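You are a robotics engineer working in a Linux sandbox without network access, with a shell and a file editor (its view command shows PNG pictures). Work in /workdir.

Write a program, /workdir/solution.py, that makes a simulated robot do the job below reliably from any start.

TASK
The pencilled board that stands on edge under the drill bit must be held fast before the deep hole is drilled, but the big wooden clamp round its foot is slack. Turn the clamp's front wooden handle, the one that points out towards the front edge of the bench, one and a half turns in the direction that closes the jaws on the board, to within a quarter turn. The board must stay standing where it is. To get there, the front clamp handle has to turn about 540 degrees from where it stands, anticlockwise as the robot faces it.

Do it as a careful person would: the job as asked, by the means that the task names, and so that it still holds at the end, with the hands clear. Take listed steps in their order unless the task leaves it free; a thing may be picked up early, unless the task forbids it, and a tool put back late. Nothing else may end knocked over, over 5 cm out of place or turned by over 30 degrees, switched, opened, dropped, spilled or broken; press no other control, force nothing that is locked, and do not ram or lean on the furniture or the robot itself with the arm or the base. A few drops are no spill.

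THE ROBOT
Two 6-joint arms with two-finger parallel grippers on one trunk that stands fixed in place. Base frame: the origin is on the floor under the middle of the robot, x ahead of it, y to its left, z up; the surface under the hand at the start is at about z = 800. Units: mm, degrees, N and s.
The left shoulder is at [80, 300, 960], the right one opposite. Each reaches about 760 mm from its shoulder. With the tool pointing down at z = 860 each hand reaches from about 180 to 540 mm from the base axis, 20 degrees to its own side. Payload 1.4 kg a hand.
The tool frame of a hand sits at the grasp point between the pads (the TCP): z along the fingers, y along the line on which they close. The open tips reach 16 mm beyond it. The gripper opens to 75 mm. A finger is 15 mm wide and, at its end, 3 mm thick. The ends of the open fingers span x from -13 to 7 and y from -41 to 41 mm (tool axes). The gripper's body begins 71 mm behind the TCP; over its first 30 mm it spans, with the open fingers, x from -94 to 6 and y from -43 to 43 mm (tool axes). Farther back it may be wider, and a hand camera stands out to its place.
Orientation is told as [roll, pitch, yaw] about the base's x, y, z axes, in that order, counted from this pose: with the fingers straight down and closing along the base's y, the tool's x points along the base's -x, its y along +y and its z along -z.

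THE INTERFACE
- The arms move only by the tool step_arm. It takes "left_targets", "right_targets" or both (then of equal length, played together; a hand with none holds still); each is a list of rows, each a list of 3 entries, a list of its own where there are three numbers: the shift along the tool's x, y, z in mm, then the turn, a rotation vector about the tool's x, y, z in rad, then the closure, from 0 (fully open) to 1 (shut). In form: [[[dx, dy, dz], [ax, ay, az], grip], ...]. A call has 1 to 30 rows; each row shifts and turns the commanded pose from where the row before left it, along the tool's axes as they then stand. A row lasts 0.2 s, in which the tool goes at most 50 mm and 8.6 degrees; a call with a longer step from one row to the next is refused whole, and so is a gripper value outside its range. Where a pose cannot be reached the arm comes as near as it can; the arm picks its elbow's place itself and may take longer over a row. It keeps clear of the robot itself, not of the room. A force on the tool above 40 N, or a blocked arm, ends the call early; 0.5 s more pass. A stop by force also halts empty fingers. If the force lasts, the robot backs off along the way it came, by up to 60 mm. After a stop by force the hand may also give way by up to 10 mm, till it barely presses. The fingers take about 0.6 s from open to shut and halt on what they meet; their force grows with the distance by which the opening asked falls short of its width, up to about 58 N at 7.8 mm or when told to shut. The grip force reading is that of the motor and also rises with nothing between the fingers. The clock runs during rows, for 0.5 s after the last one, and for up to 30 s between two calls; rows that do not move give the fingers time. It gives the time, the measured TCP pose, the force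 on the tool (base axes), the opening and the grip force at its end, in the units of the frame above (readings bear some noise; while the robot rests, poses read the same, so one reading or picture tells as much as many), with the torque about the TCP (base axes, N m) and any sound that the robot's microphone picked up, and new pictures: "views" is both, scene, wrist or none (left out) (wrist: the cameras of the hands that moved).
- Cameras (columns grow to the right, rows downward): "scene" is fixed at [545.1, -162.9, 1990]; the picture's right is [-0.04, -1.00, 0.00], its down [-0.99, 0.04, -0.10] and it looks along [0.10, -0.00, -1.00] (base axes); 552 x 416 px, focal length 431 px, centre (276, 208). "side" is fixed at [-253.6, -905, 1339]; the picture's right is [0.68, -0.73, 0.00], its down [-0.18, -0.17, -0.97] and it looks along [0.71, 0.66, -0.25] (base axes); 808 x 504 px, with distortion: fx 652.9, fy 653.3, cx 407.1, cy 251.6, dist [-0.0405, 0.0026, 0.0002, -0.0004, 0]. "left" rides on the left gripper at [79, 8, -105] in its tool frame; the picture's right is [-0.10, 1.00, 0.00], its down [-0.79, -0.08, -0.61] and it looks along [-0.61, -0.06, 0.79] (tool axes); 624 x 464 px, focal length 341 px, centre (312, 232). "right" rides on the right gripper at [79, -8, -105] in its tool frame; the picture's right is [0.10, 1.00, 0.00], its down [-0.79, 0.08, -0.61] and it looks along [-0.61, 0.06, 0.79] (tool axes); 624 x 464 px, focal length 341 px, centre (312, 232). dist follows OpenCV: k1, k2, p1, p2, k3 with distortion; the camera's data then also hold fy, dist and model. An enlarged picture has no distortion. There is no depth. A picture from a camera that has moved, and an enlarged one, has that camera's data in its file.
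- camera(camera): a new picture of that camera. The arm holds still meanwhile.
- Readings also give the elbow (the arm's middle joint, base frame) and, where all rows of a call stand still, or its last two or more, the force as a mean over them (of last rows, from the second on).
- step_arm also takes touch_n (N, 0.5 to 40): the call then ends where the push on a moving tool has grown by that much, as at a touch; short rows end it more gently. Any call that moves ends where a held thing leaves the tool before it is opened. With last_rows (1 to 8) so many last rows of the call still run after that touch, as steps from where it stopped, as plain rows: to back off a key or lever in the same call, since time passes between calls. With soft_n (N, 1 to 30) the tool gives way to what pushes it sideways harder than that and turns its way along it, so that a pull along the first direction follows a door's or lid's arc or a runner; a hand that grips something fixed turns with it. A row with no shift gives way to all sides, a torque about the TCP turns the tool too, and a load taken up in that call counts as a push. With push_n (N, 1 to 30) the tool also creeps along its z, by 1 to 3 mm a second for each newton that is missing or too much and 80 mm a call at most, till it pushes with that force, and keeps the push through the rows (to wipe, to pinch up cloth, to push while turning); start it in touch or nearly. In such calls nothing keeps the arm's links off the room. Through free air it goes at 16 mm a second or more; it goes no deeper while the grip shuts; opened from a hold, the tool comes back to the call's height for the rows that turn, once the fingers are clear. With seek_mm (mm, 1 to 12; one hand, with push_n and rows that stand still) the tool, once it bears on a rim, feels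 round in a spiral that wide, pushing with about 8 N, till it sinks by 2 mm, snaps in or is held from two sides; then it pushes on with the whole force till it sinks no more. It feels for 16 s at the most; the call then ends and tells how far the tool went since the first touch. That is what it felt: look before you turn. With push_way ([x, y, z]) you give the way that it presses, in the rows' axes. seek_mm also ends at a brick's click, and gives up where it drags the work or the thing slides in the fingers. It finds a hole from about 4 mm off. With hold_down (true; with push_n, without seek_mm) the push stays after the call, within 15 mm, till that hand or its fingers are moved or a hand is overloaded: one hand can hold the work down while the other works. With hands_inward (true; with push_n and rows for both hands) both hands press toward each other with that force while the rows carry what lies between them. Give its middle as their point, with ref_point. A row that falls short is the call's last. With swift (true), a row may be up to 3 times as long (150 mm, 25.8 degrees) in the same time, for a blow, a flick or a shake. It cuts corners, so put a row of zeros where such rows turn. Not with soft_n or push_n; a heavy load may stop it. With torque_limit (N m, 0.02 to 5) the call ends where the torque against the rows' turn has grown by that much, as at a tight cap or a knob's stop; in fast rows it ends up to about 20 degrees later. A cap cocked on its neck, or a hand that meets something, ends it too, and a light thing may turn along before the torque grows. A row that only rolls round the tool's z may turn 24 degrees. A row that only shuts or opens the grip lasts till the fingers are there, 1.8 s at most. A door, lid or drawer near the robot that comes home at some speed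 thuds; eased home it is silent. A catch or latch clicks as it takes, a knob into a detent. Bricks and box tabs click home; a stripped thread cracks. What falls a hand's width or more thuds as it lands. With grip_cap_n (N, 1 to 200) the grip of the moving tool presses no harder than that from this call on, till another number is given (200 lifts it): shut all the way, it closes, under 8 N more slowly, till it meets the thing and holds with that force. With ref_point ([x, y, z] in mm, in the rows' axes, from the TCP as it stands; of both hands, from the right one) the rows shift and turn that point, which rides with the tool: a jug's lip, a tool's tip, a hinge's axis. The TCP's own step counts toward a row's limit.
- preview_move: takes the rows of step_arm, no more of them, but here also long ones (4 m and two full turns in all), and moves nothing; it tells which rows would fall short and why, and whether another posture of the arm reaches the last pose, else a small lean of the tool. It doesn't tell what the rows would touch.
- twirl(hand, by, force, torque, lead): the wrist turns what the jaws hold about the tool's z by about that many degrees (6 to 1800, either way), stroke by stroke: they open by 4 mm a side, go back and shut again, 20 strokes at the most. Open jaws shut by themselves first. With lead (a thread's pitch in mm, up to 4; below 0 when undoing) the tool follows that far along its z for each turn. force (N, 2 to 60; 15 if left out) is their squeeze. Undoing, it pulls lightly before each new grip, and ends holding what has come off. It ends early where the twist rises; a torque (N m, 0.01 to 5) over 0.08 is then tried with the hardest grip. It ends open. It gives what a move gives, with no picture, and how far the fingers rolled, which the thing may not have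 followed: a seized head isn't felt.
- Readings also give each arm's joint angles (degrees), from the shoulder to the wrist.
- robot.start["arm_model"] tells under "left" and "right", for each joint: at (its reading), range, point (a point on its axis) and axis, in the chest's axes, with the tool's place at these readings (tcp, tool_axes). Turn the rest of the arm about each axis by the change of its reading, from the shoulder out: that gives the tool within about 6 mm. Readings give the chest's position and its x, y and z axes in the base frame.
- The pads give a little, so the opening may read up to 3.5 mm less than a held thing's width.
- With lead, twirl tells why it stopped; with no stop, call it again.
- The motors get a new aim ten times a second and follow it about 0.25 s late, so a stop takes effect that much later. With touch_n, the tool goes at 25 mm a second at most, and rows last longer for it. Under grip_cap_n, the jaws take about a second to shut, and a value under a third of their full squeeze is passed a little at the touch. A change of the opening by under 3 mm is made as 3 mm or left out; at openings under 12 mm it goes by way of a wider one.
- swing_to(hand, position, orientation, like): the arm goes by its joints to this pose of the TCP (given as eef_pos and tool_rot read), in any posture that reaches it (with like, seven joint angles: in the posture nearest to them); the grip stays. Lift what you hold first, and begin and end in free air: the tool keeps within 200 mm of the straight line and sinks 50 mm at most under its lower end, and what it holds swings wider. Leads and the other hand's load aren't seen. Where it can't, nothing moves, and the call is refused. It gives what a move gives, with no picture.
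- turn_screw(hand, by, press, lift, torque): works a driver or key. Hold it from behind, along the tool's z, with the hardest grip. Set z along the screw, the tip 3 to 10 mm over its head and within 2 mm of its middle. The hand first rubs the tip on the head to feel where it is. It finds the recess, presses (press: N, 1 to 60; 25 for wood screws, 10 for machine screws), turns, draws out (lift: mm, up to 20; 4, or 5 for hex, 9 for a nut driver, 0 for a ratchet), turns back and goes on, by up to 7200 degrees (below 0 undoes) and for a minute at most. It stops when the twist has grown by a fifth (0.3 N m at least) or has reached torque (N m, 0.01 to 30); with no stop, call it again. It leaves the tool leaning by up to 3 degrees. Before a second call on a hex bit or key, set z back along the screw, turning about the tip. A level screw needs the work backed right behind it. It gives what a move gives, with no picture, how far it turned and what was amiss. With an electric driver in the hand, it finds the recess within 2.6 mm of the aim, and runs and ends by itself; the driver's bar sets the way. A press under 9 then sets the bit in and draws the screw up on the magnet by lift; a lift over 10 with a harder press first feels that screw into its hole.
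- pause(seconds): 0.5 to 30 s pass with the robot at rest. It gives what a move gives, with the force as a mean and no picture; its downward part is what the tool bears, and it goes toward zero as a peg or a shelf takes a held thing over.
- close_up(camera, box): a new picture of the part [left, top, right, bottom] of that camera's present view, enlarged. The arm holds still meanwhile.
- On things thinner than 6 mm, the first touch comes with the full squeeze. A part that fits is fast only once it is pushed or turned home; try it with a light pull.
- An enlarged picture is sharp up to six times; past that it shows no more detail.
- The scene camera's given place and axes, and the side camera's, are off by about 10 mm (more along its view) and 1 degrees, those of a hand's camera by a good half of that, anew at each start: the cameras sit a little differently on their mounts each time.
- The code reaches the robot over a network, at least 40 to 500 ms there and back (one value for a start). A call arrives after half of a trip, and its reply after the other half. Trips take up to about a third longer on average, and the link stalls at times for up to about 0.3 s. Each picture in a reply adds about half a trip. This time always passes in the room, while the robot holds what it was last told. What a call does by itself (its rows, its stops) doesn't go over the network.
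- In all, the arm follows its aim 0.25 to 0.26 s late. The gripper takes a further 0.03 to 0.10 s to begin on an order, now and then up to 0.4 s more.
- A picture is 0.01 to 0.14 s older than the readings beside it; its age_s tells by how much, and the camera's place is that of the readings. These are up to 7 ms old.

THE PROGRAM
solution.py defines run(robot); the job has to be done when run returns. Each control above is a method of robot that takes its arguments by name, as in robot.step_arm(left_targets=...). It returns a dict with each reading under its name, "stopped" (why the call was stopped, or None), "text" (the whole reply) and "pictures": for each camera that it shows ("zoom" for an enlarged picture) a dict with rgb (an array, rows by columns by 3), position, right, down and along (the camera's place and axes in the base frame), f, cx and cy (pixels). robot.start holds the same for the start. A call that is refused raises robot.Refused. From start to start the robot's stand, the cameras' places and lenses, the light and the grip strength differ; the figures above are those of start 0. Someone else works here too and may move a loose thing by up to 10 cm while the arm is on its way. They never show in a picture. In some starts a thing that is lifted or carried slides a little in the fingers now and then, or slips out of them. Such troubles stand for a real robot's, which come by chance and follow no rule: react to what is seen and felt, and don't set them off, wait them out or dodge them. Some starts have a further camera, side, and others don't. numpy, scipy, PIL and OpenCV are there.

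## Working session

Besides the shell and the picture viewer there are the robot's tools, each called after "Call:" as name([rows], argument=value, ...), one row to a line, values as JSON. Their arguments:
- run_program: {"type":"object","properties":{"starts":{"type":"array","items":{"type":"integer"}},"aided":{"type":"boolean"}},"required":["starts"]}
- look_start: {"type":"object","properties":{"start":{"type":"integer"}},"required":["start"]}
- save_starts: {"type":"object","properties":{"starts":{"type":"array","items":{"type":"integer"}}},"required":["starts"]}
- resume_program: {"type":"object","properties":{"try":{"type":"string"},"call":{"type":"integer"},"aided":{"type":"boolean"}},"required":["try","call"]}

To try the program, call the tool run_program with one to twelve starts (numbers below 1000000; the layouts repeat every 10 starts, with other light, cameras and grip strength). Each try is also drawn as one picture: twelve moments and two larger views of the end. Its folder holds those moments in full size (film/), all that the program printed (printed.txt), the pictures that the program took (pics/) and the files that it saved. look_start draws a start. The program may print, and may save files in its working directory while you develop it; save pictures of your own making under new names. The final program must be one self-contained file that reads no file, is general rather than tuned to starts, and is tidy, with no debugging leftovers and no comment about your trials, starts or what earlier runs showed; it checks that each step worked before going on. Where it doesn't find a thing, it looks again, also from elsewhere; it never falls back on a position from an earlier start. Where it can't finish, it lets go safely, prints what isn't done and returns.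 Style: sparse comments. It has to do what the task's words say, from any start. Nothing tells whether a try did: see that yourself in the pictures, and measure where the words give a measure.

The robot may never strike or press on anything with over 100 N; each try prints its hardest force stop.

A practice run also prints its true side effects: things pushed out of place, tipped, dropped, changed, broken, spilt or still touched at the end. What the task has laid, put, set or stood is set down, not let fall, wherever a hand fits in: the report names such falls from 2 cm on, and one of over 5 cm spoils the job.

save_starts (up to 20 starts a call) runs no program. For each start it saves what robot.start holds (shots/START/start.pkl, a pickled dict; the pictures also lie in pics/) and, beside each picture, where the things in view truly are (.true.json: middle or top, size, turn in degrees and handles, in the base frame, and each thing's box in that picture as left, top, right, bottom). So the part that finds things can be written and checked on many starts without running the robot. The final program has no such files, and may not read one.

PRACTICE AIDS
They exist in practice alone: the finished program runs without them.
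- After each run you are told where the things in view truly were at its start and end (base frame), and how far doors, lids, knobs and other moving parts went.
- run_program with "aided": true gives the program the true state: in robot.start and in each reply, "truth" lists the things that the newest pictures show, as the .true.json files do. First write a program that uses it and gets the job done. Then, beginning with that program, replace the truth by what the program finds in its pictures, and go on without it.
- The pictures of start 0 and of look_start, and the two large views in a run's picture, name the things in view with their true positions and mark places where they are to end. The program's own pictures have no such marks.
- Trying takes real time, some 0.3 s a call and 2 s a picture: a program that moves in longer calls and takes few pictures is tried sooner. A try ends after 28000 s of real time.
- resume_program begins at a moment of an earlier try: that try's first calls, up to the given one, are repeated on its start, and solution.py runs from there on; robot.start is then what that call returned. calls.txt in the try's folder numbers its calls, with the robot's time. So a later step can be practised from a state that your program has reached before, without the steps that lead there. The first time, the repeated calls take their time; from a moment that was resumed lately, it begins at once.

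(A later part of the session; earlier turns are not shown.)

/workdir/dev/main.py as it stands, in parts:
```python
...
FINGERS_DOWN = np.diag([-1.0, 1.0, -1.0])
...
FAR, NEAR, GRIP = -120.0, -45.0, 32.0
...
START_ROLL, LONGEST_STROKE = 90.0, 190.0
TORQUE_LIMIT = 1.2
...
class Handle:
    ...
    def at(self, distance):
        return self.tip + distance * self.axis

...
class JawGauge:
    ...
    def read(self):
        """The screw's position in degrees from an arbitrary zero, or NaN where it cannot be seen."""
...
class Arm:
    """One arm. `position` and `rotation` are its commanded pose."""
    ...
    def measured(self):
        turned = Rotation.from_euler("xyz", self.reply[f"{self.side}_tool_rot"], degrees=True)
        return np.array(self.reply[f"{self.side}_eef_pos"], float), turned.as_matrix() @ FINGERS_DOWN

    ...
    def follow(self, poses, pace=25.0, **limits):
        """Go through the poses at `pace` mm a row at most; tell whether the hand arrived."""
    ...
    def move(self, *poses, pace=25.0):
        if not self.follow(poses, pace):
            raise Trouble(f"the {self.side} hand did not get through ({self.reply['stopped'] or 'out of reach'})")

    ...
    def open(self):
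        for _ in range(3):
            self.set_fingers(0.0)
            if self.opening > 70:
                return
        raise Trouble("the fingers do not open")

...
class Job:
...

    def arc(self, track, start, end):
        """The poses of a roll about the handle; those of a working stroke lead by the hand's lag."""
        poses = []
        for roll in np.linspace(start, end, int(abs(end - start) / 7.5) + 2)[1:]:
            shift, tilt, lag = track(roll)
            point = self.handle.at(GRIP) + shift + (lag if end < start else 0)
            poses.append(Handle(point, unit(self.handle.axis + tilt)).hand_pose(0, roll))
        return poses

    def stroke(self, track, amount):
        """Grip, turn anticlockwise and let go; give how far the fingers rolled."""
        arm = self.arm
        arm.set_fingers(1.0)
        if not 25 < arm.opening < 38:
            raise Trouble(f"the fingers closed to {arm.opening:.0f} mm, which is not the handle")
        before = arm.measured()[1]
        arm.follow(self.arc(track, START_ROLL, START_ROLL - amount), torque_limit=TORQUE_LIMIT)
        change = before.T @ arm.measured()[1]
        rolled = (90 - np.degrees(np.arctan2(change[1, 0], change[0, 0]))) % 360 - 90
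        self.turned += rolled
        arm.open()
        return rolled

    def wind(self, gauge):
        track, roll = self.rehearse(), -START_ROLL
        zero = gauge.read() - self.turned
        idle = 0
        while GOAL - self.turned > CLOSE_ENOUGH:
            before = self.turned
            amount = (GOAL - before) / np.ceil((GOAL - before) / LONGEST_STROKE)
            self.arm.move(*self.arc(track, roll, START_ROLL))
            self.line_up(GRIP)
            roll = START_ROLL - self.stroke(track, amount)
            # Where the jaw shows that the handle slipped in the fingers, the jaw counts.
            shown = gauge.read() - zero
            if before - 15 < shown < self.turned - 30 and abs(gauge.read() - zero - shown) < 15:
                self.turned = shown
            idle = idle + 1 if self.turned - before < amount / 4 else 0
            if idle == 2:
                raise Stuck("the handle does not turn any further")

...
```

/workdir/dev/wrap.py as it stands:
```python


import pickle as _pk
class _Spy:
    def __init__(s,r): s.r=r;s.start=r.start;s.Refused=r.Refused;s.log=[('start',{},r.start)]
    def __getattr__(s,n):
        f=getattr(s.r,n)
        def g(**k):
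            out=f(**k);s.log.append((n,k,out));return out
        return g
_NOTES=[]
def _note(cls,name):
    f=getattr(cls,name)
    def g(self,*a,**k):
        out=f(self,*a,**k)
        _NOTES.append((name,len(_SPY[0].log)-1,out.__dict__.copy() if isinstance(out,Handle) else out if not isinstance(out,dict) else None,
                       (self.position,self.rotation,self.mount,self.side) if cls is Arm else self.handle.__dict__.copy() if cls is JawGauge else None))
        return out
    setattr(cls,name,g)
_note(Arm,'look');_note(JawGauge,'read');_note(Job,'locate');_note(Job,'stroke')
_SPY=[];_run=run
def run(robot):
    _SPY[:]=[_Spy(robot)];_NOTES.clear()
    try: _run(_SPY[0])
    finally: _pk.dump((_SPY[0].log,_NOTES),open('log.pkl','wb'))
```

View /workdir/runs/008_start5/film.png

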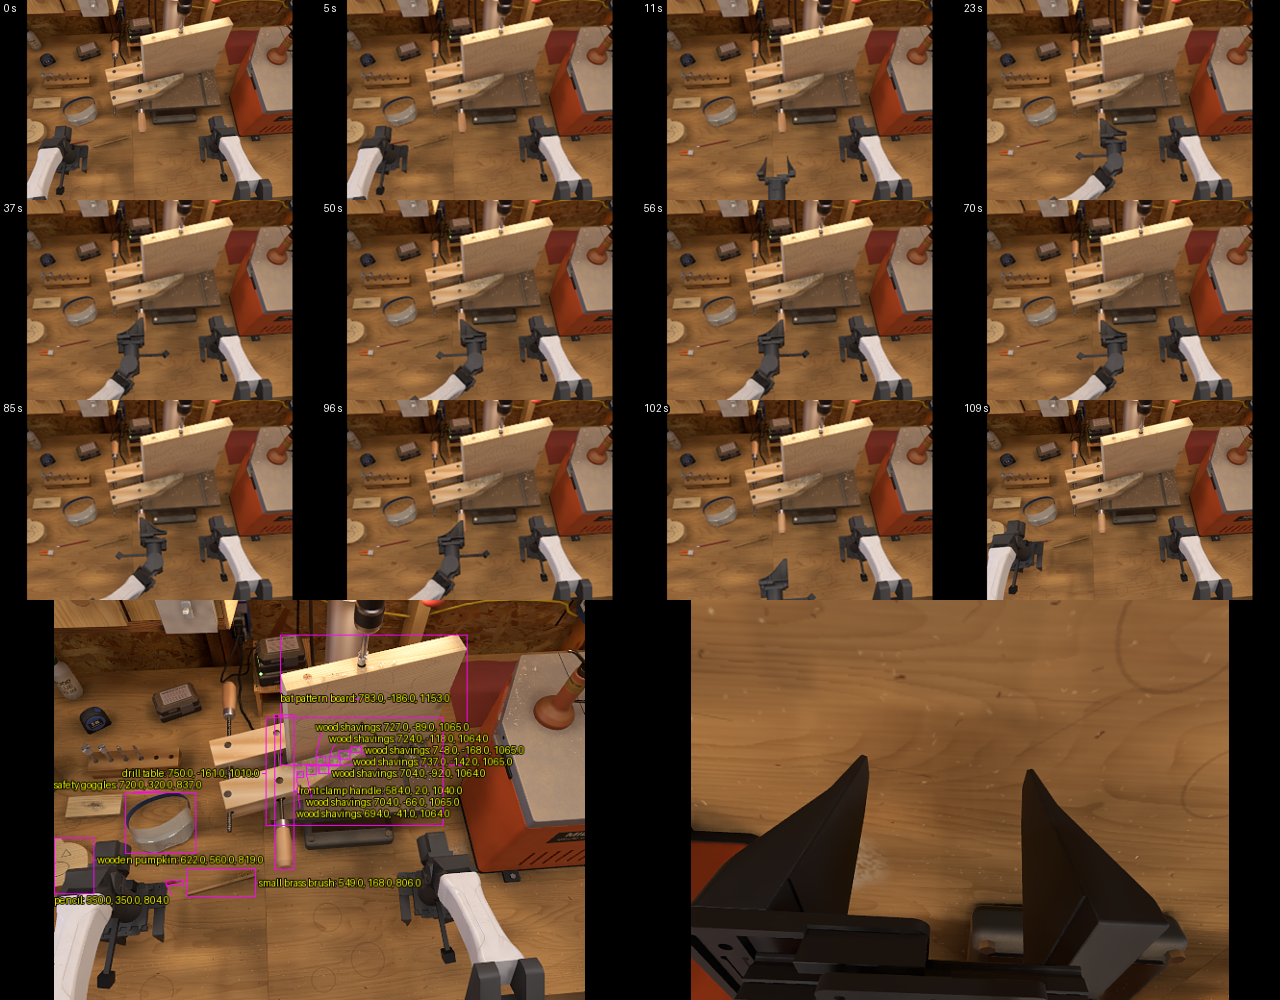

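```bash
cd /workdir && cat > dev/steps.py <<'E'
import sys,pickle;sys.path.insert(0,'dev')
from main import *
np.set_printoptions(precision=1,suppress=True,linewidth=190,sign=' ')
log,notes=pickle.load(open(sys.argv[1]+'/log.pkl','rb'))
a,b=int(sys.argv[2]),int(sys.argv[3])
for i,(n,k,r) in enumerate(log):
    if n=='step_arm' and a<=i<=b:
        side='left' if 'left_targets' in k else 'right'
        Rm=Rotation.from_euler('xyz',r[side+'_tool_rot'],degrees=True).as_matrix()@FINGERS_DOWN
        print(i,len(k[side+'_targets']),'r%4.0f'%np.degrees(np.arctan2(Rm[1,0],-Rm[2,0])),np.array(r[side+'_eef_pos']),'F',np.array(r[side+'_contact_force']),'T',r[side+'_torque'],r[side+'_gripper_width'],r['stopped'])
E
python dev/steps.py runs/008_start0 15 50;  python dev/steps.py runs/008_start5 12 47
```

```text
15 6 r  90 [  576.7     4.8  1052.8] F [-6.   4.5  0. ] T [0.01, -0.04, 0.02] 74.9 None
16 1 r  90 [  579.4     3.9  1046. ] F [-4.1  3.7  0.6] T [-0.01, -0.02, 0.06] 74.9 None
18 6 r  45 [  580.3     3.3  1041.3] F [ 3.  -3.6  0.1] T [0.04, 0.04, -0.02] 74.9 None
20 6 r   1 [  580.6     2.   1043.4] F [ 0.7 -0.8 -1.1] T [0.0, -0.03, -0.01] 74.9 None
22 6 r -45 [  583.4     0.3  1044.2] F [ 1.4 -1.4 -2.3] T [-0.02, -0.05, -0.04] 74.9 None
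24 6 r -90 [  578.2     2.7  1057.9] F [ 1.1 -0.9  1.7] T [0.09, 0.03, 0.02] 74.9 None
27 25 r  89 [  581.2     7.6  1055.2] F [ 1.7  0.3  1.5] T [-0.01, 0.08, 0.01] 74.9 None
28 1 r  89 [  581.1     7.6  1054.9] F [ 0.3  0.2  1.7] T [0.07, 0.05, -0.03] 74.9 None
29 1 r  89 [  579.7     5.   1045.8] F [ 1.9 -2.5  0.4] T [0.05, 0.08, -0.01] 74.9 None
31 2 r  89 [  579.5     4.6  1047.1] F [ 0.4 -0.1  3.1] T [-0.08, 0.38, -0.02] 31.4 None
32 25 r -90 [  578.4     2.7  1051.1] F [ 4.9 -3.5  3.7] T [0.07, 0.0, 0.18] 31.0 None
33 2 r -90 [  577.3     4.   1047.8] F [-0.4 -0.7  0.7] T [0.09, 0.03, -0.07] 74.9 None
35 25 r  89 [  578.2     5.4  1054. ] F [-1.1  4.   1.5] T [-0.06, -0.01, -0.06] 74.9 None
36 1 r  89 [  578.2     5.4  1054. ] F [-0.2  0.   1.9] T [0.02, 0.05, -0.06] 74.9 None
37 1 r  89 [  578.7     3.4  1046.9] F [-1.2  1.9  2.3] T [0.03, 0.02, -0.06] 74.9 None
39 2 r  89 [  578.7     3.2  1047.2] F [ 2.  -0.5  2.8] T [-0.01, 0.65, 0.0] 31.0 None
40 25 r -90 [  577.      3.1  1051.3] F [ 8.9 -5.6  0.1] T [0.12, -0.43, 0.17] 31.0 None
41 2 r -90 [  577.1     4.   1049.6] F [ 1.7 -1.8  1.3] T [0.1, 0.06, 0.03] 74.6 None
43 25 r  89 [  576.5     4.9  1055. ] F [ 0.5  0.7  1.9] T [0.03, 0.08, -0.03] 74.6 None
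44 1 r  89 [  576.5     4.9  1055. ] F [-0.1  0.1  1.9] T [0.02, 0.05, -0.03] 74.6 None
45 1 r  89 [  576.4     3.3  1045.4] F [ 0.7 -0.1  1. ] T [0.03, 0.05, -0.04] 74.6 None
47 2 r  89 [  576.4     2.8  1046.8] F [-0.7  1.2  2.7] T [-0.01, 0.49, 0.02] 31.4 None
48 25 r -91 [  575.7     4.1  1050.9] F [ 1.2 -0.8  3.3] T [0.12, -0.11, 0.15] 31.0 None
49 2 r -91 [  575.2     4.   1050.1] F [ 2.  -1.7  0.9] T [0.12, 0.07, -0.03] 74.6 None
12 5 r  90 [  520.7     4.5  1047.6] F [-4.   4.6  0.5] T [0.02, -0.02, 0.02] 74.9 None
13 1 r  91 [  524.1     3.3  1041.2] F [-4.1  4.1  0.9] T [0.12, 0.04, -0.02] 74.9 None
15 6 r  45 [ 524.6   -1.5 1038.5] F [ 2.5 -3.9  0.6] T [0.05, 0.06, -0.05] 74.9 None
17 6 r   0 [ 529.3   -3.6 1044. ] F [ 3.3 -4.  -0.5] T [0.02, -0.04, 0.06] 74.9 None
19 6 r -44 [ 529.5   -1.5 1044.9] F [ 4.2 -3.7 -1.1] T [0.09, 0.08, 0.04] 74.9 None
21 6 r -90 [  528.      0.5  1053.7] F [-0.7  1.5  1.8] T [0.12, 0.07, -0.07] 74.9 None
24 25 r  89 [  525.1     1.3  1051.4] F [-1.7  2.2  0.8] T [-0.07, 0.03, -0.06] 74.9 None
25 1 r  89 [  525.1     1.4  1051.4] F [-0.7  0.6  0.8] T [-0.03, 0.0, -0.03] 74.9 None
26 1 r  89 [  525.4     0.1  1043.5] F [ 2.7 -1.9  0.9] T [0.04, 0.11, -0.05] 74.9 None
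28 2 r  89 [ 525.4   -0.  1044.3] F [-1.6  2.8  1. ] T [0.09, -0.44, -0.12] 31.0 None
29 25 r -89 [ 528.8   -0.2 1047.3] F [ 3.6 -2.3  6.2] T [0.19, 1.16, 0.17] 31.0 None
30 2 r -90 [  526.9     0.4  1047.6] F [ 0.7  0.2  2.2] T [0.06, 0.07, 0.03] 74.9 None
32 25 r  89 [ 523.9   -0.3 1051.5] F [ 1.   0.3  2.3] T [0.0, 0.07, -0.04] 74.9 None
33 1 r  89 [ 524.    -0.1 1051.6] F [-0.1  0.7  1.9] T [-0.03, 0.04, -0.02] 74.9 None
34 1 r  89 [ 523.1   -1.3 1044.8] F [-0.6  1.1 -0.6] T [-0.03, 0.0, -0.02] 74.9 None
36 2 r  89 [ 523.1   -1.4 1044.6] F [ 0.4  0.   2.3] T [-0.01, 0.34, -0.02] 31.0 None
37 25 r -90 [  526.4     1.4  1047.2] F [ 0.5 -0.8  4.3] T [0.17, 0.56, 0.05] 31.0 None
38 2 r -91 [  526.6     1.1  1047.2] F [ 0.2 -1.3  1.8] T [0.04, 0.03, 0.08] 74.9 None
40 25 r  89 [  522.4     0.6  1052. ] F [-2.   3.8  1.6] T [-0.11, -0.06, -0.05] 74.9 None
41 1 r  89 [  522.3     0.6  1052.1] F [-0.4  0.2  1.6] T [-0.03, -0.01, -0.01] 74.9 None
42 1 r  90 [ 522.2   -0.6 1044.8] F [-0.2  0.9  2.1] T [0.02, 0.02, -0.02] 74.9 None
44 2 r  89 [ 522.3   -0.6 1044.4] F [ 1.1  0.1  1.8] T [-0.05, 0.24, -0.02] 31.0 None
45 25 r -91 [ 525.6   -0.7 1047.4] F [ 1.5 -0.2  3.5] T [0.19, 0.3, 0.1] 31.0 None
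46 2 r -91 [ 524.9   -0.3 1046.8] F [ 0.6 -0.4  2.7] T [0.11, 0.09, 0.03] 74.9 None
```

```bash
cd /workdir && python - <<'E'
s=open('dev/main.py').read()
s=s.replace('''    def arc(self, track, start, end):
''','''    def arc(self, track, distance, start, end):
''')
s=s.replace("point = self.handle.at(GRIP) + shift + (lag","point = self.handle.at(distance) + shift + (lag")
s=s.replace('''        before = arm.measured()[1]
        arm.follow(self.arc(track, START_ROLL, START_ROLL - amount), torque_limit=TORQUE_LIMIT)
''','''        position, before = arm.measured()
        distance = (position - self.handle.tip) @ self.handle.axis
        arm.follow(self.arc(track, distance, START_ROLL, START_ROLL - amount), torque_limit=TORQUE_LIMIT)
''')
s=s.replace("self.arm.move(*self.arc(track, roll, START_ROLL))","self.arm.move(*self.arc(track, GRIP, roll, START_ROLL))")
open('dev/main.py','w').write(s)
E
cat dev/main.py dev/wrap.py > solution.py && python -c "import solution"
```

```text
(no output)
```

Call:
run_program(starts=[0,5,12,13,14,16], aided=true)

```text
start 0: the program ran to its end; ended at 107 s after 53 calls; force stops 0; side effects: none; picture: runs/009_start0/film.png
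truly, at the start (base frame, mm): front clamp handle middle [637.0, 2.0, 1040.0], turned to 540.0 degrees (shut -288.0, open 3600.0); bat pattern board middle [835.0, -187.0, 1153.0], turned -77.0 degrees; pencil middle [600.0, 350.0, 804.0], turned -82.0 degrees; clamp drawer middle [498.0, -266.0, 658.0], slid to 0.0 (shut 0.0, open 360.0); eraser middle [565.0, 470.0, 806.0], turned -95.0 degrees; small brass brush middle [599.0, 168.0, 806.0], turned -78.0 degrees; sanding drawer middle [498.0, 387.0, 658.0], slid to 0.0 (shut 0.0, open 360.0); safety goggles middle [770.0, 320.0, 837.0], turned -70.0 degrees; wooden pumpkin middle [672.0, 560.0, 819.0], turned -80.0 degrees; wood shavings middle [749.0, -93.0, 1064.0], turned -86.0 degrees; wood shavings middle [769.0, -119.0, 1064.0], turned -72.0 degrees
truly, at the end (base frame, mm): front clamp handle middle [636.0, 1.0, 1040.0], turned to 0.9 degrees (shut -288.0, open 3600.0); bat pattern board middle [834.0, -187.0, 1153.0], turned -77.0 degrees; clamp drawer middle [498.0, -266.0, 658.0], slid to 0.0 (shut 0.0, open 360.0); pencil middle [600.0, 350.0, 804.0], turned -82.0 degrees; eraser middle [565.0, 470.0, 806.0], turned -95.0 degrees; small brass brush middle [599.0, 168.0, 806.0], turned -78.0 degrees; sanding drawer middle [498.0, 387.0, 658.0], slid to 0.0 (shut 0.0, open 360.0); safety goggles middle [770.0, 320.0, 837.0], turned -70.0 degrees; wooden pumpkin middle [672.0, 560.0, 819.0], turned -80.0 degrees; wood shavings middle [755.0, -94.0, 1064.0], turned -86.0 degrees
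truly, parts that move: front clamp handle turns from -288 (shut) to 3600 (open) degrees: 540 at the start, 0.9 to 540.3 on the way, 0.9 at the end; clamp drawer slides from 0 (shut) to 360 (open) mm: 0 at the start, 0 to 0 on the way, 0 at the end; sanding drawer slides from 0 (shut) to 360 (open) mm: 0 at the start, 0 to 0 on the way, 0 at the end; handscrew jaw slides from -4 (shut) to 50 (open) mm: 7.5 at the start, 0 to 7.5 on the way, 0 at the end; rear clamp handle turns from -288 (shut) to 3600 (open) degrees: 540 at the start, 1 to 540.3 on the way, 1 at the end
The handle is turned by 539 degrees.

start 5: the program ran to its end; ended at 110 s after 50 calls; force stops 0; side effects: none; picture: runs/009_start5/film.png
truly, at the start (base frame, mm): front clamp handle middle [587.0, 2.0, 1040.0], turned to 540.0 degrees (shut -288.0, open 3600.0); bat pattern board middle [785.0, -187.0, 1153.0], turned -77.0 degrees; pencil middle [550.0, 350.0, 804.0], turned -82.0 degrees; small brass brush middle [549.0, 168.0, 806.0], turned -78.0 degrees; eraser middle [515.0, 470.0, 806.0], turned -95.0 degrees; clamp drawer middle [448.0, -266.0, 658.0], slid to 0.0 (shut 0.0, open 360.0); sanding drawer middle [448.0, 387.0, 658.0], slid to 0.0 (shut 0.0, open 360.0); safety goggles middle [720.0, 320.0, 837.0], turned -70.0 degrees; wooden pumpkin middle [622.0, 560.0, 819.0], turned -80.0 degrees; wood shavings middle [699.0, -93.0, 1064.0], turned -86.0 degrees; wood shavings middle [719.0, -119.0, 1064.0], turned -72.0 degrees; wood shavings middle [743.0, -170.0, 1065.0], turned -86.0 degrees; wood shavings middle [732.0, -143.0, 1065.0], turned -72.0 degrees; wood shavings middle [699.0, -67.0, 1065.0], turned -71.0 degrees; drill table top [750.0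, -161.0, 1010.0], turned -90.0 degrees; wood shavings middle [722.0, -90.0, 1065.0], turned -69.0 degrees
truly, at the end (base frame, mm): front clamp handle middle [585.0, 0.0, 1040.0], turned to -0.1 degrees (shut -288.0, open 3600.0); bat pattern board middle [784.0, -187.0, 1153.0], turned -77.0 degrees; pencil middle [550.0, 350.0, 804.0], turned -82.0 degrees; clamp drawer middle [448.0, -266.0, 658.0], slid to 0.0 (shut 0.0, open 360.0); small brass brush middle [549.0, 168.0, 806.0], turned -78.0 degrees; sanding drawer middle [448.0, 387.0, 658.0], slid to 0.0 (shut 0.0, open 360.0); safety goggles middle [720.0, 320.0, 837.0], turned -70.0 degrees; wooden pumpkin middle [622.0, 560.0, 819.0], turned -80.0 degrees; wood shavings middle [706.0, -95.0, 1064.0], turned -86.0 degrees; wood shavings middle [726.0, -120.0, 1064.0], turned -71.0 degrees; wood shavings middle [739.0, -145.0, 1065.0], turned -72.0 degrees; wood shavings middle [750.0, -171.0, 1065.0], turned -85.0 degrees; drill table top [750.0, -161.0, 1010.0], turned -90.0 degrees; wood shavings middle [706.0, -68.0, 1065.0], turned -71.0 degrees; wood shavings middle [728.0, -92.0, 1065.0], turned -68.0 degrees; wood shavings middle [696.0, -44.0, 1064.0], turned -85.0 degrees
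truly, parts that move: front clamp handle turns from -288 (shut) to 3600 (open) degrees: 540 at the start, -0.1 to 540 on the way, -0.1 at the end; clamp drawer slides from 0 (shut) to 360 (open) mm: 0 at the start, 0 to 0 on the way, 0 at the end; sanding drawer slides from 0 (shut) to 360 (open) mm: 0 at the start, 0 to 0 on the way, 0 at the end; handscrew jaw slides from -4 (shut) to 50 (open) mm: 7.5 at the start, -0 to 7.5 on the way, -0 at the end; rear clamp handle turns from -288 (shut) to 3600 (open) degrees: 540 at the start, -0.1 to 540 on the way, -0.1 at the end
The handle is turned by 539 degrees.

start 12: the program ran to its end; ended at 90 s after 53 calls; force stops 0; side effects: none; picture: runs/009_start12/film.png
truly, at the start (base frame, mm): front clamp handle middle [587.0, 2.0, 1040.0], turned to 540.0 degrees (shut -288.0, open 3600.0); bat pattern board middle [785.0, -187.0, 1153.0], turned -77.0 degrees; pencil middle [550.0, 350.0, 804.0], turned -82.0 degrees; eraser middle [515.0, 470.0, 806.0], turned -95.0 degrees; small brass brush middle [549.0, 168.0, 806.0], turned -78.0 degrees; clamp drawer middle [448.0, -266.0, 658.0], slid to 0.0 (shut 0.0, open 360.0); safety goggles middle [720.0, 320.0, 837.0], turned -70.0 degrees; wooden pumpkin middle [622.0, 560.0, 819.0], turned -80.0 degrees; wood shavings middle [749.0, -304.0, 1013.0], turned -79.0 degrees; wood shavings middle [767.0, -280.0, 1011.0], turned -77.0 degrees; wood shavings middle [699.0, -93.0, 1064.0], turned -86.0 degrees; wood shavings middle [743.0, -170.0, 1065.0], turned -86.0 degrees; wood shavings middle [719.0, -119.0, 1064.0], turned -72.0 degrees; wood shavings middle [732.0, -143.0, 1065.0], turned -72.0 degrees; wood shavings middle [699.0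, -67.0, 1065.0], turned -71.0 degrees; drill table top [750.0, -161.0, 1010.0], turned -90.0 degrees
truly, at the end (base frame, mm): front clamp handle middle [586.0, 1.0, 1040.0], turned to 0.8 degrees (shut -288.0, open 3600.0); bat pattern board middle [785.0, -187.0, 1153.0], turned -77.0 degrees; pencil middle [550.0, 350.0, 804.0], turned -82.0 degrees; eraser middle [515.0, 470.0, 806.0], turned -95.0 degrees; small brass brush middle [549.0, 168.0, 806.0], turned -78.0 degrees; clamp drawer middle [448.0, -266.0, 658.0], slid to 0.0 (shut 0.0, open 360.0); safety goggles middle [720.0, 320.0, 837.0], turned -70.0 degrees; wooden pumpkin middle [622.0, 560.0, 819.0], turned -80.0 degrees; wood shavings middle [749.0, -304.0, 1013.0], turned -79.0 degrees; wood shavings middle [767.0, -280.0, 1011.0], turned -78.0 degrees; wood shavings middle [706.0, -93.0, 1064.0], turned -86.0 degrees; wood shavings middle [726.0, -118.0, 1064.0], turned -71.0 degrees; wood shavings middle [739.0, -143.0, 1065.0], turned -72.0 degrees; wood shavings middle [750.0, -169.0, 1065.0], turned -85.0 degrees; wood shavings middle [706.0, -67.0, 1065.0], turned -71.0 degrees; wood shavings middle [729.0, -90.0, 1065.0], turned -68.0 degrees
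truly, parts that move: front clamp handle turns from -288 (shut) to 3600 (open) degrees: 540 at the start, 0.8 to 540 on the way, 0.8 at the end; clamp drawer slides from 0 (shut) to 360 (open) mm: 0 at the start, 0 to 0 on the way, 0 at the end; handscrew jaw slides from -4 (shut) to 50 (open) mm: 7.5 at the start, 0 to 7.5 on the way, 0 at the end
The handle is turned by 539 degrees.

start 13: the program ran to its end; ended at 107 s after 53 calls; force stops 0; side effects: none; picture: runs/009_start13/film.png
truly, at the start (base frame, mm): front clamp handle middle [637.0, 2.0, 1040.0], turned to 540.0 degrees (shut -288.0, open 3600.0); bat pattern board middle [835.0, -187.0, 1153.0], turned -77.0 degrees; pencil middle [600.0, 350.0, 804.0], turned -82.0 degrees; eraser middle [565.0, 470.0, 806.0], turned -95.0 degrees; clamp drawer middle [498.0, -266.0, 658.0], slid to 0.0 (shut 0.0, open 360.0); small brass brush middle [599.0, 168.0, 806.0], turned -78.0 degrees; sanding drawer middle [498.0, 387.0, 658.0], slid to 0.0 (shut 0.0, open 360.0); safety goggles middle [770.0, 320.0, 837.0], turned -70.0 degrees; wooden pumpkin middle [672.0, 560.0, 819.0], turned -80.0 degrees; wood shavings middle [749.0, -93.0, 1064.0], turned -86.0 degrees
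truly, at the end (base frame, mm): front clamp handle middle [635.0, 0.0, 1040.0], turned to 1.9 degrees (shut -288.0, open 3600.0); bat pattern board middle [834.0, -187.0, 1153.0], turned -77.0 degrees; clamp drawer middle [498.0, -266.0, 658.0], slid to 0.0 (shut 0.0, open 360.0); pencil middle [600.0, 350.0, 804.0], turned -82.0 degrees; eraser middle [565.0, 470.0, 806.0], turned -95.0 degrees; small brass brush middle [599.0, 168.0, 806.0], turned -78.0 degrees; sanding drawer middle [498.0, 387.0, 658.0], slid to 0.0 (shut 0.0, open 360.0); safety goggles middle [770.0, 320.0, 837.0], turned -70.0 degrees; wooden pumpkin middle [672.0, 560.0, 819.0], turned -80.0 degrees
truly, parts that move: front clamp handle turns from -288 (shut) to 3600 (open) degrees: 540 at the start, 1.9 to 540 on the way, 1.9 at the end; clamp drawer slides from 0 (shut) to 360 (open) mm: 0 at the start, 0 to 0 on the way, 0 at the end; sanding drawer slides from 0 (shut) to 360 (open) mm: 0 at the start, 0 to 0 on the way, 0 at the end; handscrew jaw slides from -4 (shut) to 50 (open) mm: 7.5 at the start, 0 to 7.5 on the way, 0 at the end; rear clamp handle turns from -288 (shut) to 3600 (open) degrees: 540 at the start, 1.9 to 540 on the way, 1.9 at the end
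The handle is turned by 539 degrees.

start 14: the program ran to its end; ended at 96 s after 50 calls; force stops 0; side effects: none; picture: runs/009_start14/film.png
truly, at the start (base frame, mm): front clamp handle middle [687.0, -48.0, 1040.0], turned to 540.0 degrees (shut -288.0, open 3600.0); bat pattern board middle [885.0, -237.0, 1153.0], turned -77.0 degrees; eraser middle [615.0, 420.0, 806.0], turned -95.0 degrees; pencil middle [650.0, 300.0, 804.0], turned -82.0 degrees; clamp drawer middle [548.0, -316.0, 658.0], slid to 0.0 (shut 0.0, open 360.0); sanding drawer middle [548.0, 337.0, 658.0], slid to 0.0 (shut 0.0, open 360.0); small brass brush middle [649.0, 118.0, 806.0], turned -78.0 degrees; wooden pumpkin middle [722.0, 510.0, 819.0], turned -80.0 degrees; safety goggles middle [820.0, 270.0, 837.0], turned -70.0 degrees
truly, at the end (base frame, mm): front clamp handle middle [687.0, -48.0, 1040.0], turned to 0.0 degrees (shut -288.0, open 3600.0); bat pattern board middle [885.0, -237.0, 1153.0], turned -77.0 degrees; eraser middle [615.0, 420.0, 806.0], turned -95.0 degrees; pencil middle [650.0, 300.0, 804.0], turned -82.0 degrees; sanding drawer middle [548.0, 337.0, 658.0], slid to 0.0 (shut 0.0, open 360.0); clamp drawer middle [548.0, -316.0, 658.0], slid to 0.0 (shut 0.0, open 360.0); small brass brush middle [649.0, 118.0, 806.0], turned -78.0 degrees; wooden pumpkin middle [722.0, 510.0, 819.0], turned -80.0 degrees; safety goggles middle [820.0, 270.0, 837.0], turned -70.0 degrees
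truly, parts that move: front clamp handle turns from -288 (shut) to 3600 (open) degrees: 540 at the start, 0 to 540 on the way, 0 at the end; clamp drawer slides from 0 (shut) to 360 (open) mm: 0 at the start, 0 to 0 on the way, 0 at the end; sanding drawer slides from 0 (shut) to 360 (open) mm: 0 at the start, 0 to 0 on the way, 0 at the end; handscrew jaw slides from -4 (shut) to 50 (open) mm: 7.5 at the start, 0 to 7.5 on the way, 0 at the end; rear clamp handle turns from -288 (shut) to 3600 (open) degrees: 540 at the start, 0.2 to 540 on the way, 0.2 at the end
The handle is turned by 539 degrees.

start 16: the program ran to its end; ended at 108 s after 50 calls; force stops 0; side effects: none; picture: runs/009_start16/film.png
truly, at the start (base frame, mm): front clamp handle middle [637.0, 2.0, 1040.0], turned to 540.0 degrees (shut -288.0, open 3600.0); bat pattern board middle [835.0, -187.0, 1153.0], turned -77.0 degrees; pencil middle [600.0, 350.0, 804.0], turned -82.0 degrees; eraser middle [565.0, 470.0, 806.0], turned -95.0 degrees; small brass brush middle [599.0, 168.0, 806.0], turned -78.0 degrees; sanding drawer middle [498.0, 387.0, 658.0], slid to 0.0 (shut 0.0, open 360.0); safety goggles middle [770.0, 320.0, 837.0], turned -70.0 degrees; wooden pumpkin middle [672.0, 560.0, 819.0], turned -80.0 degrees; wood shavings middle [799.0, -304.0, 1013.0], turned -79.0 degrees; wood shavings middle [817.0, -280.0, 1011.0], turned -77.0 degrees; wood shavings middle [749.0, -93.0, 1064.0], turned -86.0 degrees
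truly, at the end (base frame, mm): front clamp handle middle [636.0, 1.0, 1040.0], turned to 1.3 degrees (shut -288.0, open 3600.0); bat pattern board middle [835.0, -187.0, 1153.0], turned -77.0 degrees; pencil middle [600.0, 350.0, 804.0], turned -82.0 degrees; eraser middle [565.0, 470.0, 806.0], turned -95.0 degrees; small brass brush middle [599.0, 168.0, 806.0], turned -78.0 degrees; sanding drawer middle [498.0, 387.0, 658.0], slid to 0.0 (shut 0.0, open 360.0); safety goggles middle [770.0, 320.0, 837.0], turned -70.0 degrees; wooden pumpkin middle [672.0, 560.0, 819.0], turned -80.0 degrees; wood shavings middle [799.0, -304.0, 1013.0], turned -79.0 degrees; wood shavings middle [817.0, -280.0, 1011.0], turned -78.0 degrees
truly, parts that move: front clamp handle turns from -288 (shut) to 3600 (open) degrees: 540 at the start, 1.3 to 540 on the way, 1.3 at the end; sanding drawer slides from 0 (shut) to 360 (open) mm: 0 at the start, 0 to 0 on the way, 0 at the end; handscrew jaw slides from -4 (shut) to 50 (open) mm: 7.5 at the start, 0 to 7.5 on the way, 0 at the end; rear clamp handle turns from -288 (shut) to 3600 (open) degrees: 540 at the start, 1.4 to 540 on the way, 1.4 at the end
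The handle is turned by 539 degrees.
```

```bash
cd /workdir && python dev/trace.py runs/009_start* | awk '/^runs/{print; next} /read|stroke/{printf "%s %s | ",$2,$3; next} {printf "%s ", $NF} END{print ""}' | cut -c1-260
cat > dev/fault_a.py <<'E'


# scene search blind: the hand cameras have to find the handle
_sight=sight
def sight(robot,camera):
    if camera=='scene': return None
    h=_sight(robot,camera)
    print(camera,None if h is None else (h.tip.round(),np.degrees(h.axis[1:]).round(1),round(h.support,2)))
    return h
E
cat dev/main.py dev/fault_a.py dev/wrap.py > solution.py && python -c "import solution"
```

```text
runs/009_start0
0.66 0.68 0.63 0.63 0.70 0.63 0.59 0.68 read 7001.4 | 0.65 stroke 179.0 | read 7183.8 | 0.65 stroke 179.2 | read 7362.6 | 0.65 stroke 180.6 | read 7544.2 | runs/009_start12
0.60 0.63 0.64 0.63 0.59 0.60 0.58 0.58 read 7007.3 | 0.63 stroke 178.6 | read 7188.2 | 0.62 stroke 179.6 | read 7352.6 | 0.62 stroke 180.5 | read 7547.1 | runs/009_start13
0.69 0.63 0.63 0.63 0.65 0.68 0.68 0.70 read 7017.3 | 0.64 stroke 178.9 | read 7193.9 | 0.65 stroke 179.3 | read 7368.7 | 0.65 stroke 180.5 | read 7543.5 | runs/009_start14
0.71 0.72 0.69 0.70 0.68 0.71 0.63 read 6997.8 | 0.68 stroke 179.6 | read 7179.1 | 0.68 stroke 179.4 | read 7358.4 | 0.68 stroke 180.1 | read 7539.1 | runs/009_start16
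0.70 0.68 0.69 0.71 0.67 0.68 0.71 read 7010.9 | 0.67 stroke 179.3 | read 7191.6 | 0.69 stroke 179.6 | read 7367.3 | 0.68 stroke 180.5 | read 7546.9 | runs/009_start5
0.70 0.69 0.67 0.67 0.71 0.70 0.74 read 7031.3 | 0.67 stroke 178.9 | read 7209.2 | 0.66 stroke 179.4 | read 7386.6 | 0.66 stroke 181.1 | read 7565.0 | 
```

Call:
run_program(starts=[20,21,22], aided=true)

```text
start 20: the program ran to its end; ended at 102 s after 55 calls; force stops 0; side effects: none; picture: runs/010_start20/film.png
truly, at the start (base frame, mm): front clamp handle middle [637.0, 2.0, 1040.0], turned to 540.0 degrees (shut -288.0, open 3600.0); bat pattern board middle [835.0, -187.0, 1153.0], turned -77.0 degrees; pencil middle [600.0, 350.0, 804.0], turned -82.0 degrees; clamp drawer middle [498.0, -266.0, 658.0], slid to 0.0 (shut 0.0, open 360.0); eraser middle [565.0, 470.0, 806.0], turned -95.0 degrees; small brass brush middle [599.0, 168.0, 806.0], turned -78.0 degrees; safety goggles middle [770.0, 320.0, 837.0], turned -70.0 degrees; wooden pumpkin middle [672.0, 560.0, 819.0], turned -80.0 degrees; wood shavings middle [749.0, -93.0, 1064.0], turned -86.0 degrees; wood shavings middle [769.0, -119.0, 1064.0], turned -72.0 degrees
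truly, at the end (base frame, mm): front clamp handle middle [637.0, 3.0, 1040.0], turned to -0.1 degrees (shut -288.0, open 3600.0); bat pattern board middle [835.0, -187.0, 1153.0], turned -77.0 degrees; pencil middle [600.0, 350.0, 804.0], turned -82.0 degrees; eraser middle [565.0, 470.0, 806.0], turned -95.0 degrees; small brass brush middle [599.0, 168.0, 806.0], turned -78.0 degrees; clamp drawer middle [498.0, -266.0, 658.0], slid to 0.0 (shut 0.0, open 360.0); safety goggles middle [770.0, 320.0, 837.0], turned -70.0 degrees; wooden pumpkin middle [672.0, 560.0, 819.0], turned -80.0 degrees; wood shavings middle [756.0, -93.0, 1064.0], turned -86.0 degrees; wood shavings middle [776.0, -118.0, 1064.0], turned -71.0 degrees; wood shavings middle [789.0, -143.0, 1065.0], turned -72.0 degrees; wood shavings middle [800.0, -169.0, 1065.0], turned -86.0 degrees; wood shavings middle [756.0, -66.0, 1065.0], turned -71.0 degrees
truly, parts that move: front clamp handle turns from -288 (shut) to 3600 (open) degrees: 540 at the start, -0.1 to 540.5 on the way, -0.1 at the end; clamp drawer slides from 0 (shut) to 360 (open) mm: 0 at the start, 0 to 0 on the way, 0 at the end; sanding drawer slides from 0 (shut) to 360 (open) mm: 0 at the start, 0 to 0 on the way, 0 at the end; handscrew jaw slides from -4 (shut) to 50 (open) mm: 7.5 at the start, 0 to 7.5 on the way, -0 at the end
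right (array([ 567.,   -5., 1059.]), array([-3.5,  1.1]), np.float64(0.68))
The handle is turned by 540 degrees.

start 21: the program ran to its end; ended at 95 s after 52 calls; force stops 0; side effects: none; picture: runs/010_start21/film.png
truly, at the start (base frame, mm): front clamp handle middle [687.0, -48.0, 1040.0], turned to 540.0 degrees (shut -288.0, open 3600.0); bat pattern board middle [885.0, -237.0, 1153.0], turned -77.0 degrees; eraser middle [615.0, 420.0, 806.0], turned -95.0 degrees; pencil middle [650.0, 300.0, 804.0], turned -82.0 degrees; clamp drawer middle [548.0, -316.0, 658.0], slid to 0.0 (shut 0.0, open 360.0); sanding drawer middle [548.0, 337.0, 658.0], slid to 0.0 (shut 0.0, open 360.0); small brass brush middle [649.0, 118.0, 806.0], turned -78.0 degrees; wooden pumpkin middle [722.0, 510.0, 819.0], turned -80.0 degrees; safety goggles middle [820.0, 270.0, 837.0], turned -70.0 degrees
truly, at the end (base frame, mm): front clamp handle middle [686.0, -46.0, 1040.0], turned to 2.3 degrees (shut -288.0, open 3600.0); bat pattern board middle [885.0, -237.0, 1153.0], turned -77.0 degrees; eraser middle [615.0, 420.0, 806.0], turned -95.0 degrees; pencil middle [650.0, 300.0, 804.0], turned -82.0 degrees; sanding drawer middle [548.0, 337.0, 658.0], slid to 0.0 (shut 0.0, open 360.0); small brass brush middle [649.0, 118.0, 806.0], turned -78.0 degrees; wooden pumpkin middle [722.0, 510.0, 819.0], turned -80.0 degrees; safety goggles middle [820.0, 270.0, 837.0], turned -70.0 degrees
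truly, parts that move: front clamp handle turns from -288 (shut) to 3600 (open) degrees: 540 at the start, 2.3 to 540 on the way, 2.3 at the end; clamp drawer slides from 0 (shut) to 360 (open) mm: 0 at the start, 0 to 0 on the way, 0 at the end; sanding drawer slides from 0 (shut) to 360 (open) mm: 0 at the start, 0 to 0 on the way, 0 at the end; handscrew jaw slides from -4 (shut) to 50 (open) mm: 7.5 at the start, 0 to 7.5 on the way, 0 at the end
right (array([ 604.,  -34., 1019.]), array([-0.3, -2.6]), np.float64(0.64))
The handle is turned by 539 degrees.

start 22: the program ran to its end; ended at 102 s after 55 calls; force stops 0; side effects: none; picture: runs/010_start22/film.png
truly, at the start (base frame, mm): front clamp handle middle [587.0, 2.0, 1040.0], turned to 540.0 degrees (shut -288.0, open 3600.0); bat pattern board middle [785.0, -187.0, 1153.0], turned -77.0 degrees; pencil middle [550.0, 350.0, 804.0], turned -82.0 degrees; eraser middle [515.0, 470.0, 806.0], turned -95.0 degrees; small brass brush middle [549.0, 168.0, 806.0], turned -78.0 degrees; clamp drawer middle [448.0, -266.0, 658.0], slid to 0.0 (shut 0.0, open 360.0); safety goggles middle [720.0, 320.0, 837.0], turned -70.0 degrees; wooden pumpkin middle [622.0, 560.0, 819.0], turned -80.0 degrees; wood shavings middle [699.0, -93.0, 1064.0], turned -86.0 degrees; wood shavings middle [719.0, -119.0, 1064.0], turned -72.0 degrees; wood shavings middle [743.0, -170.0, 1065.0], turned -86.0 degrees; wood shavings middle [732.0, -143.0, 1065.0], turned -72.0 degrees; wood shavings middle [699.0, -67.0, 1065.0], turned -71.0 degrees; drill table top [750.0, -161.0, 1010.0], turned -90.0 degrees; wood shavings middle [722.0, -90.0, 1065.0], turned -69.0 degrees; wood shavings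 middle [690.0, -42.0, 1064.0], turned -86.0 degrees
truly, at the end (base frame, mm): front clamp handle middle [586.0, 1.0, 1040.0], turned to 1.8 degrees (shut -288.0, open 3600.0); bat pattern board middle [784.0, -187.0, 1153.0], turned -77.0 degrees; pencil middle [550.0, 350.0, 804.0], turned -82.0 degrees; small brass brush middle [549.0, 168.0, 806.0], turned -78.0 degrees; clamp drawer middle [448.0, -266.0, 658.0], slid to 0.0 (shut 0.0, open 360.0); safety goggles middle [720.0, 320.0, 837.0], turned -70.0 degrees; wooden pumpkin middle [622.0, 560.0, 819.0], turned -80.0 degrees; wood shavings middle [706.0, -94.0, 1064.0], turned -86.0 degrees; wood shavings middle [726.0, -119.0, 1064.0], turned -71.0 degrees; wood shavings middle [738.0, -144.0, 1065.0], turned -72.0 degrees; wood shavings middle [749.0, -170.0, 1065.0], turned -85.0 degrees; wood shavings middle [706.0, -67.0, 1065.0], turned -71.0 degrees; wood shavings middle [728.0, -90.0, 1065.0], turned -69.0 degrees; wood shavings middle [696.0, -42.0, 1064.0], turned -85.0 degrees; drill table top [750.0, -161.0, 1010.0], turned -90.0 degrees; handscrew jaw middle [693.0, -12.0, 1036.0], slid to 0.0 (shut -4.0, open 50.0)
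truly, parts that move: front clamp handle turns from -288 (shut) to 3600 (open) degrees: 540 at the start, 1.8 to 540 on the way, 1.8 at the end; clamp drawer slides from 0 (shut) to 360 (open) mm: 0 at the start, 0 to 0 on the way, 0 at the end; handscrew jaw slides from -4 (shut) to 50 (open) mm: 7.5 at the start, 0 to 7.5 on the way, 0 at the end; rear clamp handle turns from -288 (shut) to 3600 (open) degrees: 540 at the start, 1.8 to 540 on the way, 1.8 at the end
right (array([ 483.,    8., 1056.]), array([2. , 4.5]), np.float64(0.64))
The handle is turned by 539 degrees.
```

```bash
cd /workdir && sed -i 's/if before - 15 < shown < self.turned - 30 and/if before - 30 < shown < self.turned - 40 and/' dev/main.py && cat > dev/fault_b.py <<'E'


_N={'locate':0,'stroke':0,'blind':0}
_locate=Job.locate
def _l(self):
    h=_locate(self);_N['locate']+=1
    if _N['locate']==1: h=replace(h,tip=h.tip+(20,95*np.sign(h.tip[1]),0))
    return h
Job.locate=_l
_stroke=Job.stroke
def _s(self,track,amount):
    global TORQUE_LIMIT
    _N['stroke']+=1;k=_N['stroke']
    TORQUE_LIMIT=0.03 if k==1 else 1.2
    if k==2:
        f=self.arm.follow
        def loose(poses,*a,**kw):
            self.arm.follow=f;n=len(poses)//3
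            f(poses[:n],*a,**kw);self.arm.open();return f(poses[n:],*a,**kw)
        self.arm.follow=loose
    r=_stroke(self,track,amount)
    print('stroke',k,round(amount),round(r),round(self.turned))
    if k==3: _N['blind']=1
    return r
Job.stroke=_s
_look=Arm.look
def _k(self,e):
    h=_look(self,e)
    if _N['blind']: _N['blind']=0;return None
    return h
Arm.look=_k
E
cat dev/main.py dev/fault_b.py dev/wrap.py > solution.py && python -c "import solution"
```

```text
(no output)
```

Call:
run_program(starts=[23,24], aided=true)

```text
start 23: the program ran to its end; ended at 177 s after 119 calls; force stops 0; side effects: none; picture: runs/011_start23/film.png
truly, at the start (base frame, mm): front clamp handle middle [637.0, 2.0, 1040.0], turned to 540.0 degrees (shut -288.0, open 3600.0); bat pattern board middle [835.0, -187.0, 1153.0], turned -77.0 degrees; pencil middle [600.0, 350.0, 804.0], turned -82.0 degrees; eraser middle [565.0, 470.0, 806.0], turned -95.0 degrees; clamp drawer middle [498.0, -266.0, 658.0], slid to 0.0 (shut 0.0, open 360.0); small brass brush middle [599.0, 168.0, 806.0], turned -78.0 degrees; sanding drawer middle [498.0, 387.0, 658.0], slid to 0.0 (shut 0.0, open 360.0); safety goggles middle [770.0, 320.0, 837.0], turned -70.0 degrees; wooden pumpkin middle [672.0, 560.0, 819.0], turned -80.0 degrees; wood shavings middle [749.0, -93.0, 1064.0], turned -86.0 degrees
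truly, at the end (base frame, mm): front clamp handle middle [637.0, 4.0, 1040.0], turned to -0.1 degrees (shut -288.0, open 3600.0); bat pattern board middle [835.0, -187.0, 1153.0], turned -77.0 degrees; pencil middle [600.0, 350.0, 804.0], turned -82.0 degrees; eraser middle [565.0, 470.0, 806.0], turned -95.0 degrees; small brass brush middle [599.0, 168.0, 806.0], turned -78.0 degrees; sanding drawer middle [498.0, 387.0, 658.0], slid to 0.0 (shut 0.0, open 360.0); clamp drawer middle [498.0, -266.0, 658.0], slid to 0.0 (shut 0.0, open 360.0); safety goggles middle [770.0, 320.0, 837.0], turned -70.0 degrees; wooden pumpkin middle [672.0, 560.0, 819.0], turned -80.0 degrees; wood shavings middle [756.0, -92.0, 1064.0], turned -86.0 degrees; wood shavings middle [776.0, -117.0, 1064.0], turned -72.0 degrees; wood shavings middle [789.0, -142.0, 1065.0], turned -72.0 degrees; wood shavings middle [800.0, -168.0, 1065.0], turned -86.0 degrees; wood shavings middle [757.0, -65.0, 1065.0], turned -71.0 degrees
truly, parts that move: front clamp handle turns from -288 (shut) to 3600 (open) degrees: 540 at the start, -0.1 to 540.1 on the way, -0.1 at the end; clamp drawer slides from 0 (shut) to 360 (open) mm: 0 at the start, 0 to 0 on the way, 0 at the end; sanding drawer slides from 0 (shut) to 360 (open) mm: 0 at the start, 0 to 0 on the way, 0 at the end; handscrew jaw slides from -4 (shut) to 50 (open) mm: 7.5 at the start, -0 to 7.5 on the way, -0 at the end
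Broke off: the hand camera does not show the handle from afar.
stroke 1 180 7 7
stroke 2 178 177 184
stroke 3 159 158 222
Broke off: the hand camera does not show the handle.
stroke 4 159 158 381
stroke 5 159 159 540
The handle is turned by 540 degrees.

start 24: the program ran to its end; ended at 184 s after 116 calls; force stops 0; side effects: none; picture: runs/011_start24/film.png
truly, at the start (base frame, mm): front clamp handle middle [687.0, -48.0, 1040.0], turned to 540.0 degrees (shut -288.0, open 3600.0); bat pattern board middle [885.0, -237.0, 1153.0], turned -77.0 degrees; eraser middle [615.0, 420.0, 806.0], turned -95.0 degrees; pencil middle [650.0, 300.0, 804.0], turned -82.0 degrees; clamp drawer middle [548.0, -316.0, 658.0], slid to 0.0 (shut 0.0, open 360.0); sanding drawer middle [548.0, 337.0, 658.0], slid to 0.0 (shut 0.0, open 360.0); small brass brush middle [649.0, 118.0, 806.0], turned -78.0 degrees; wooden pumpkin middle [722.0, 510.0, 819.0], turned -80.0 degrees; safety goggles middle [820.0, 270.0, 837.0], turned -70.0 degrees
truly, at the end (base frame, mm): front clamp handle middle [687.0, -47.0, 1040.0], turned to -4.9 degrees (shut -288.0, open 3600.0); bat pattern board middle [885.0, -237.0, 1153.0], turned -77.0 degrees; eraser middle [615.0, 420.0, 806.0], turned -95.0 degrees; pencil middle [650.0, 300.0, 804.0], turned -82.0 degrees; sanding drawer middle [548.0, 337.0, 658.0], slid to 0.0 (shut 0.0, open 360.0); clamp drawer middle [548.0, -316.0, 658.0], slid to 0.0 (shut 0.0, open 360.0); small brass brush middle [649.0, 118.0, 806.0], turned -78.0 degrees; wooden pumpkin middle [722.0, 510.0, 819.0], turned -80.0 degrees; safety goggles middle [820.0, 270.0, 837.0], turned -70.0 degrees
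truly, parts that move: front clamp handle turns from -288 (shut) to 3600 (open) degrees: 540 at the start, -4.9 to 540 on the way, -4.9 at the end; clamp drawer slides from 0 (shut) to 360 (open) mm: 0 at the start, 0 to 0 on the way, 0 at the end; sanding drawer slides from 0 (shut) to 360 (open) mm: 0 at the start, 0 to 0 on the way, 0 at the end; handscrew jaw slides from -4 (shut) to 50 (open) mm: 7.5 at the start, -0.1 to 7.5 on the way, -0.1 at the end
Broke off: the hand camera does not show the handle from afar.
stroke 1 180 5 5
stroke 2 178 178 183
stroke 3 160 160 221
Broke off: the hand camera does not show the handle.
stroke 4 160 160 380
stroke 5 160 159 540
The handle is turned by 540 degrees.
```

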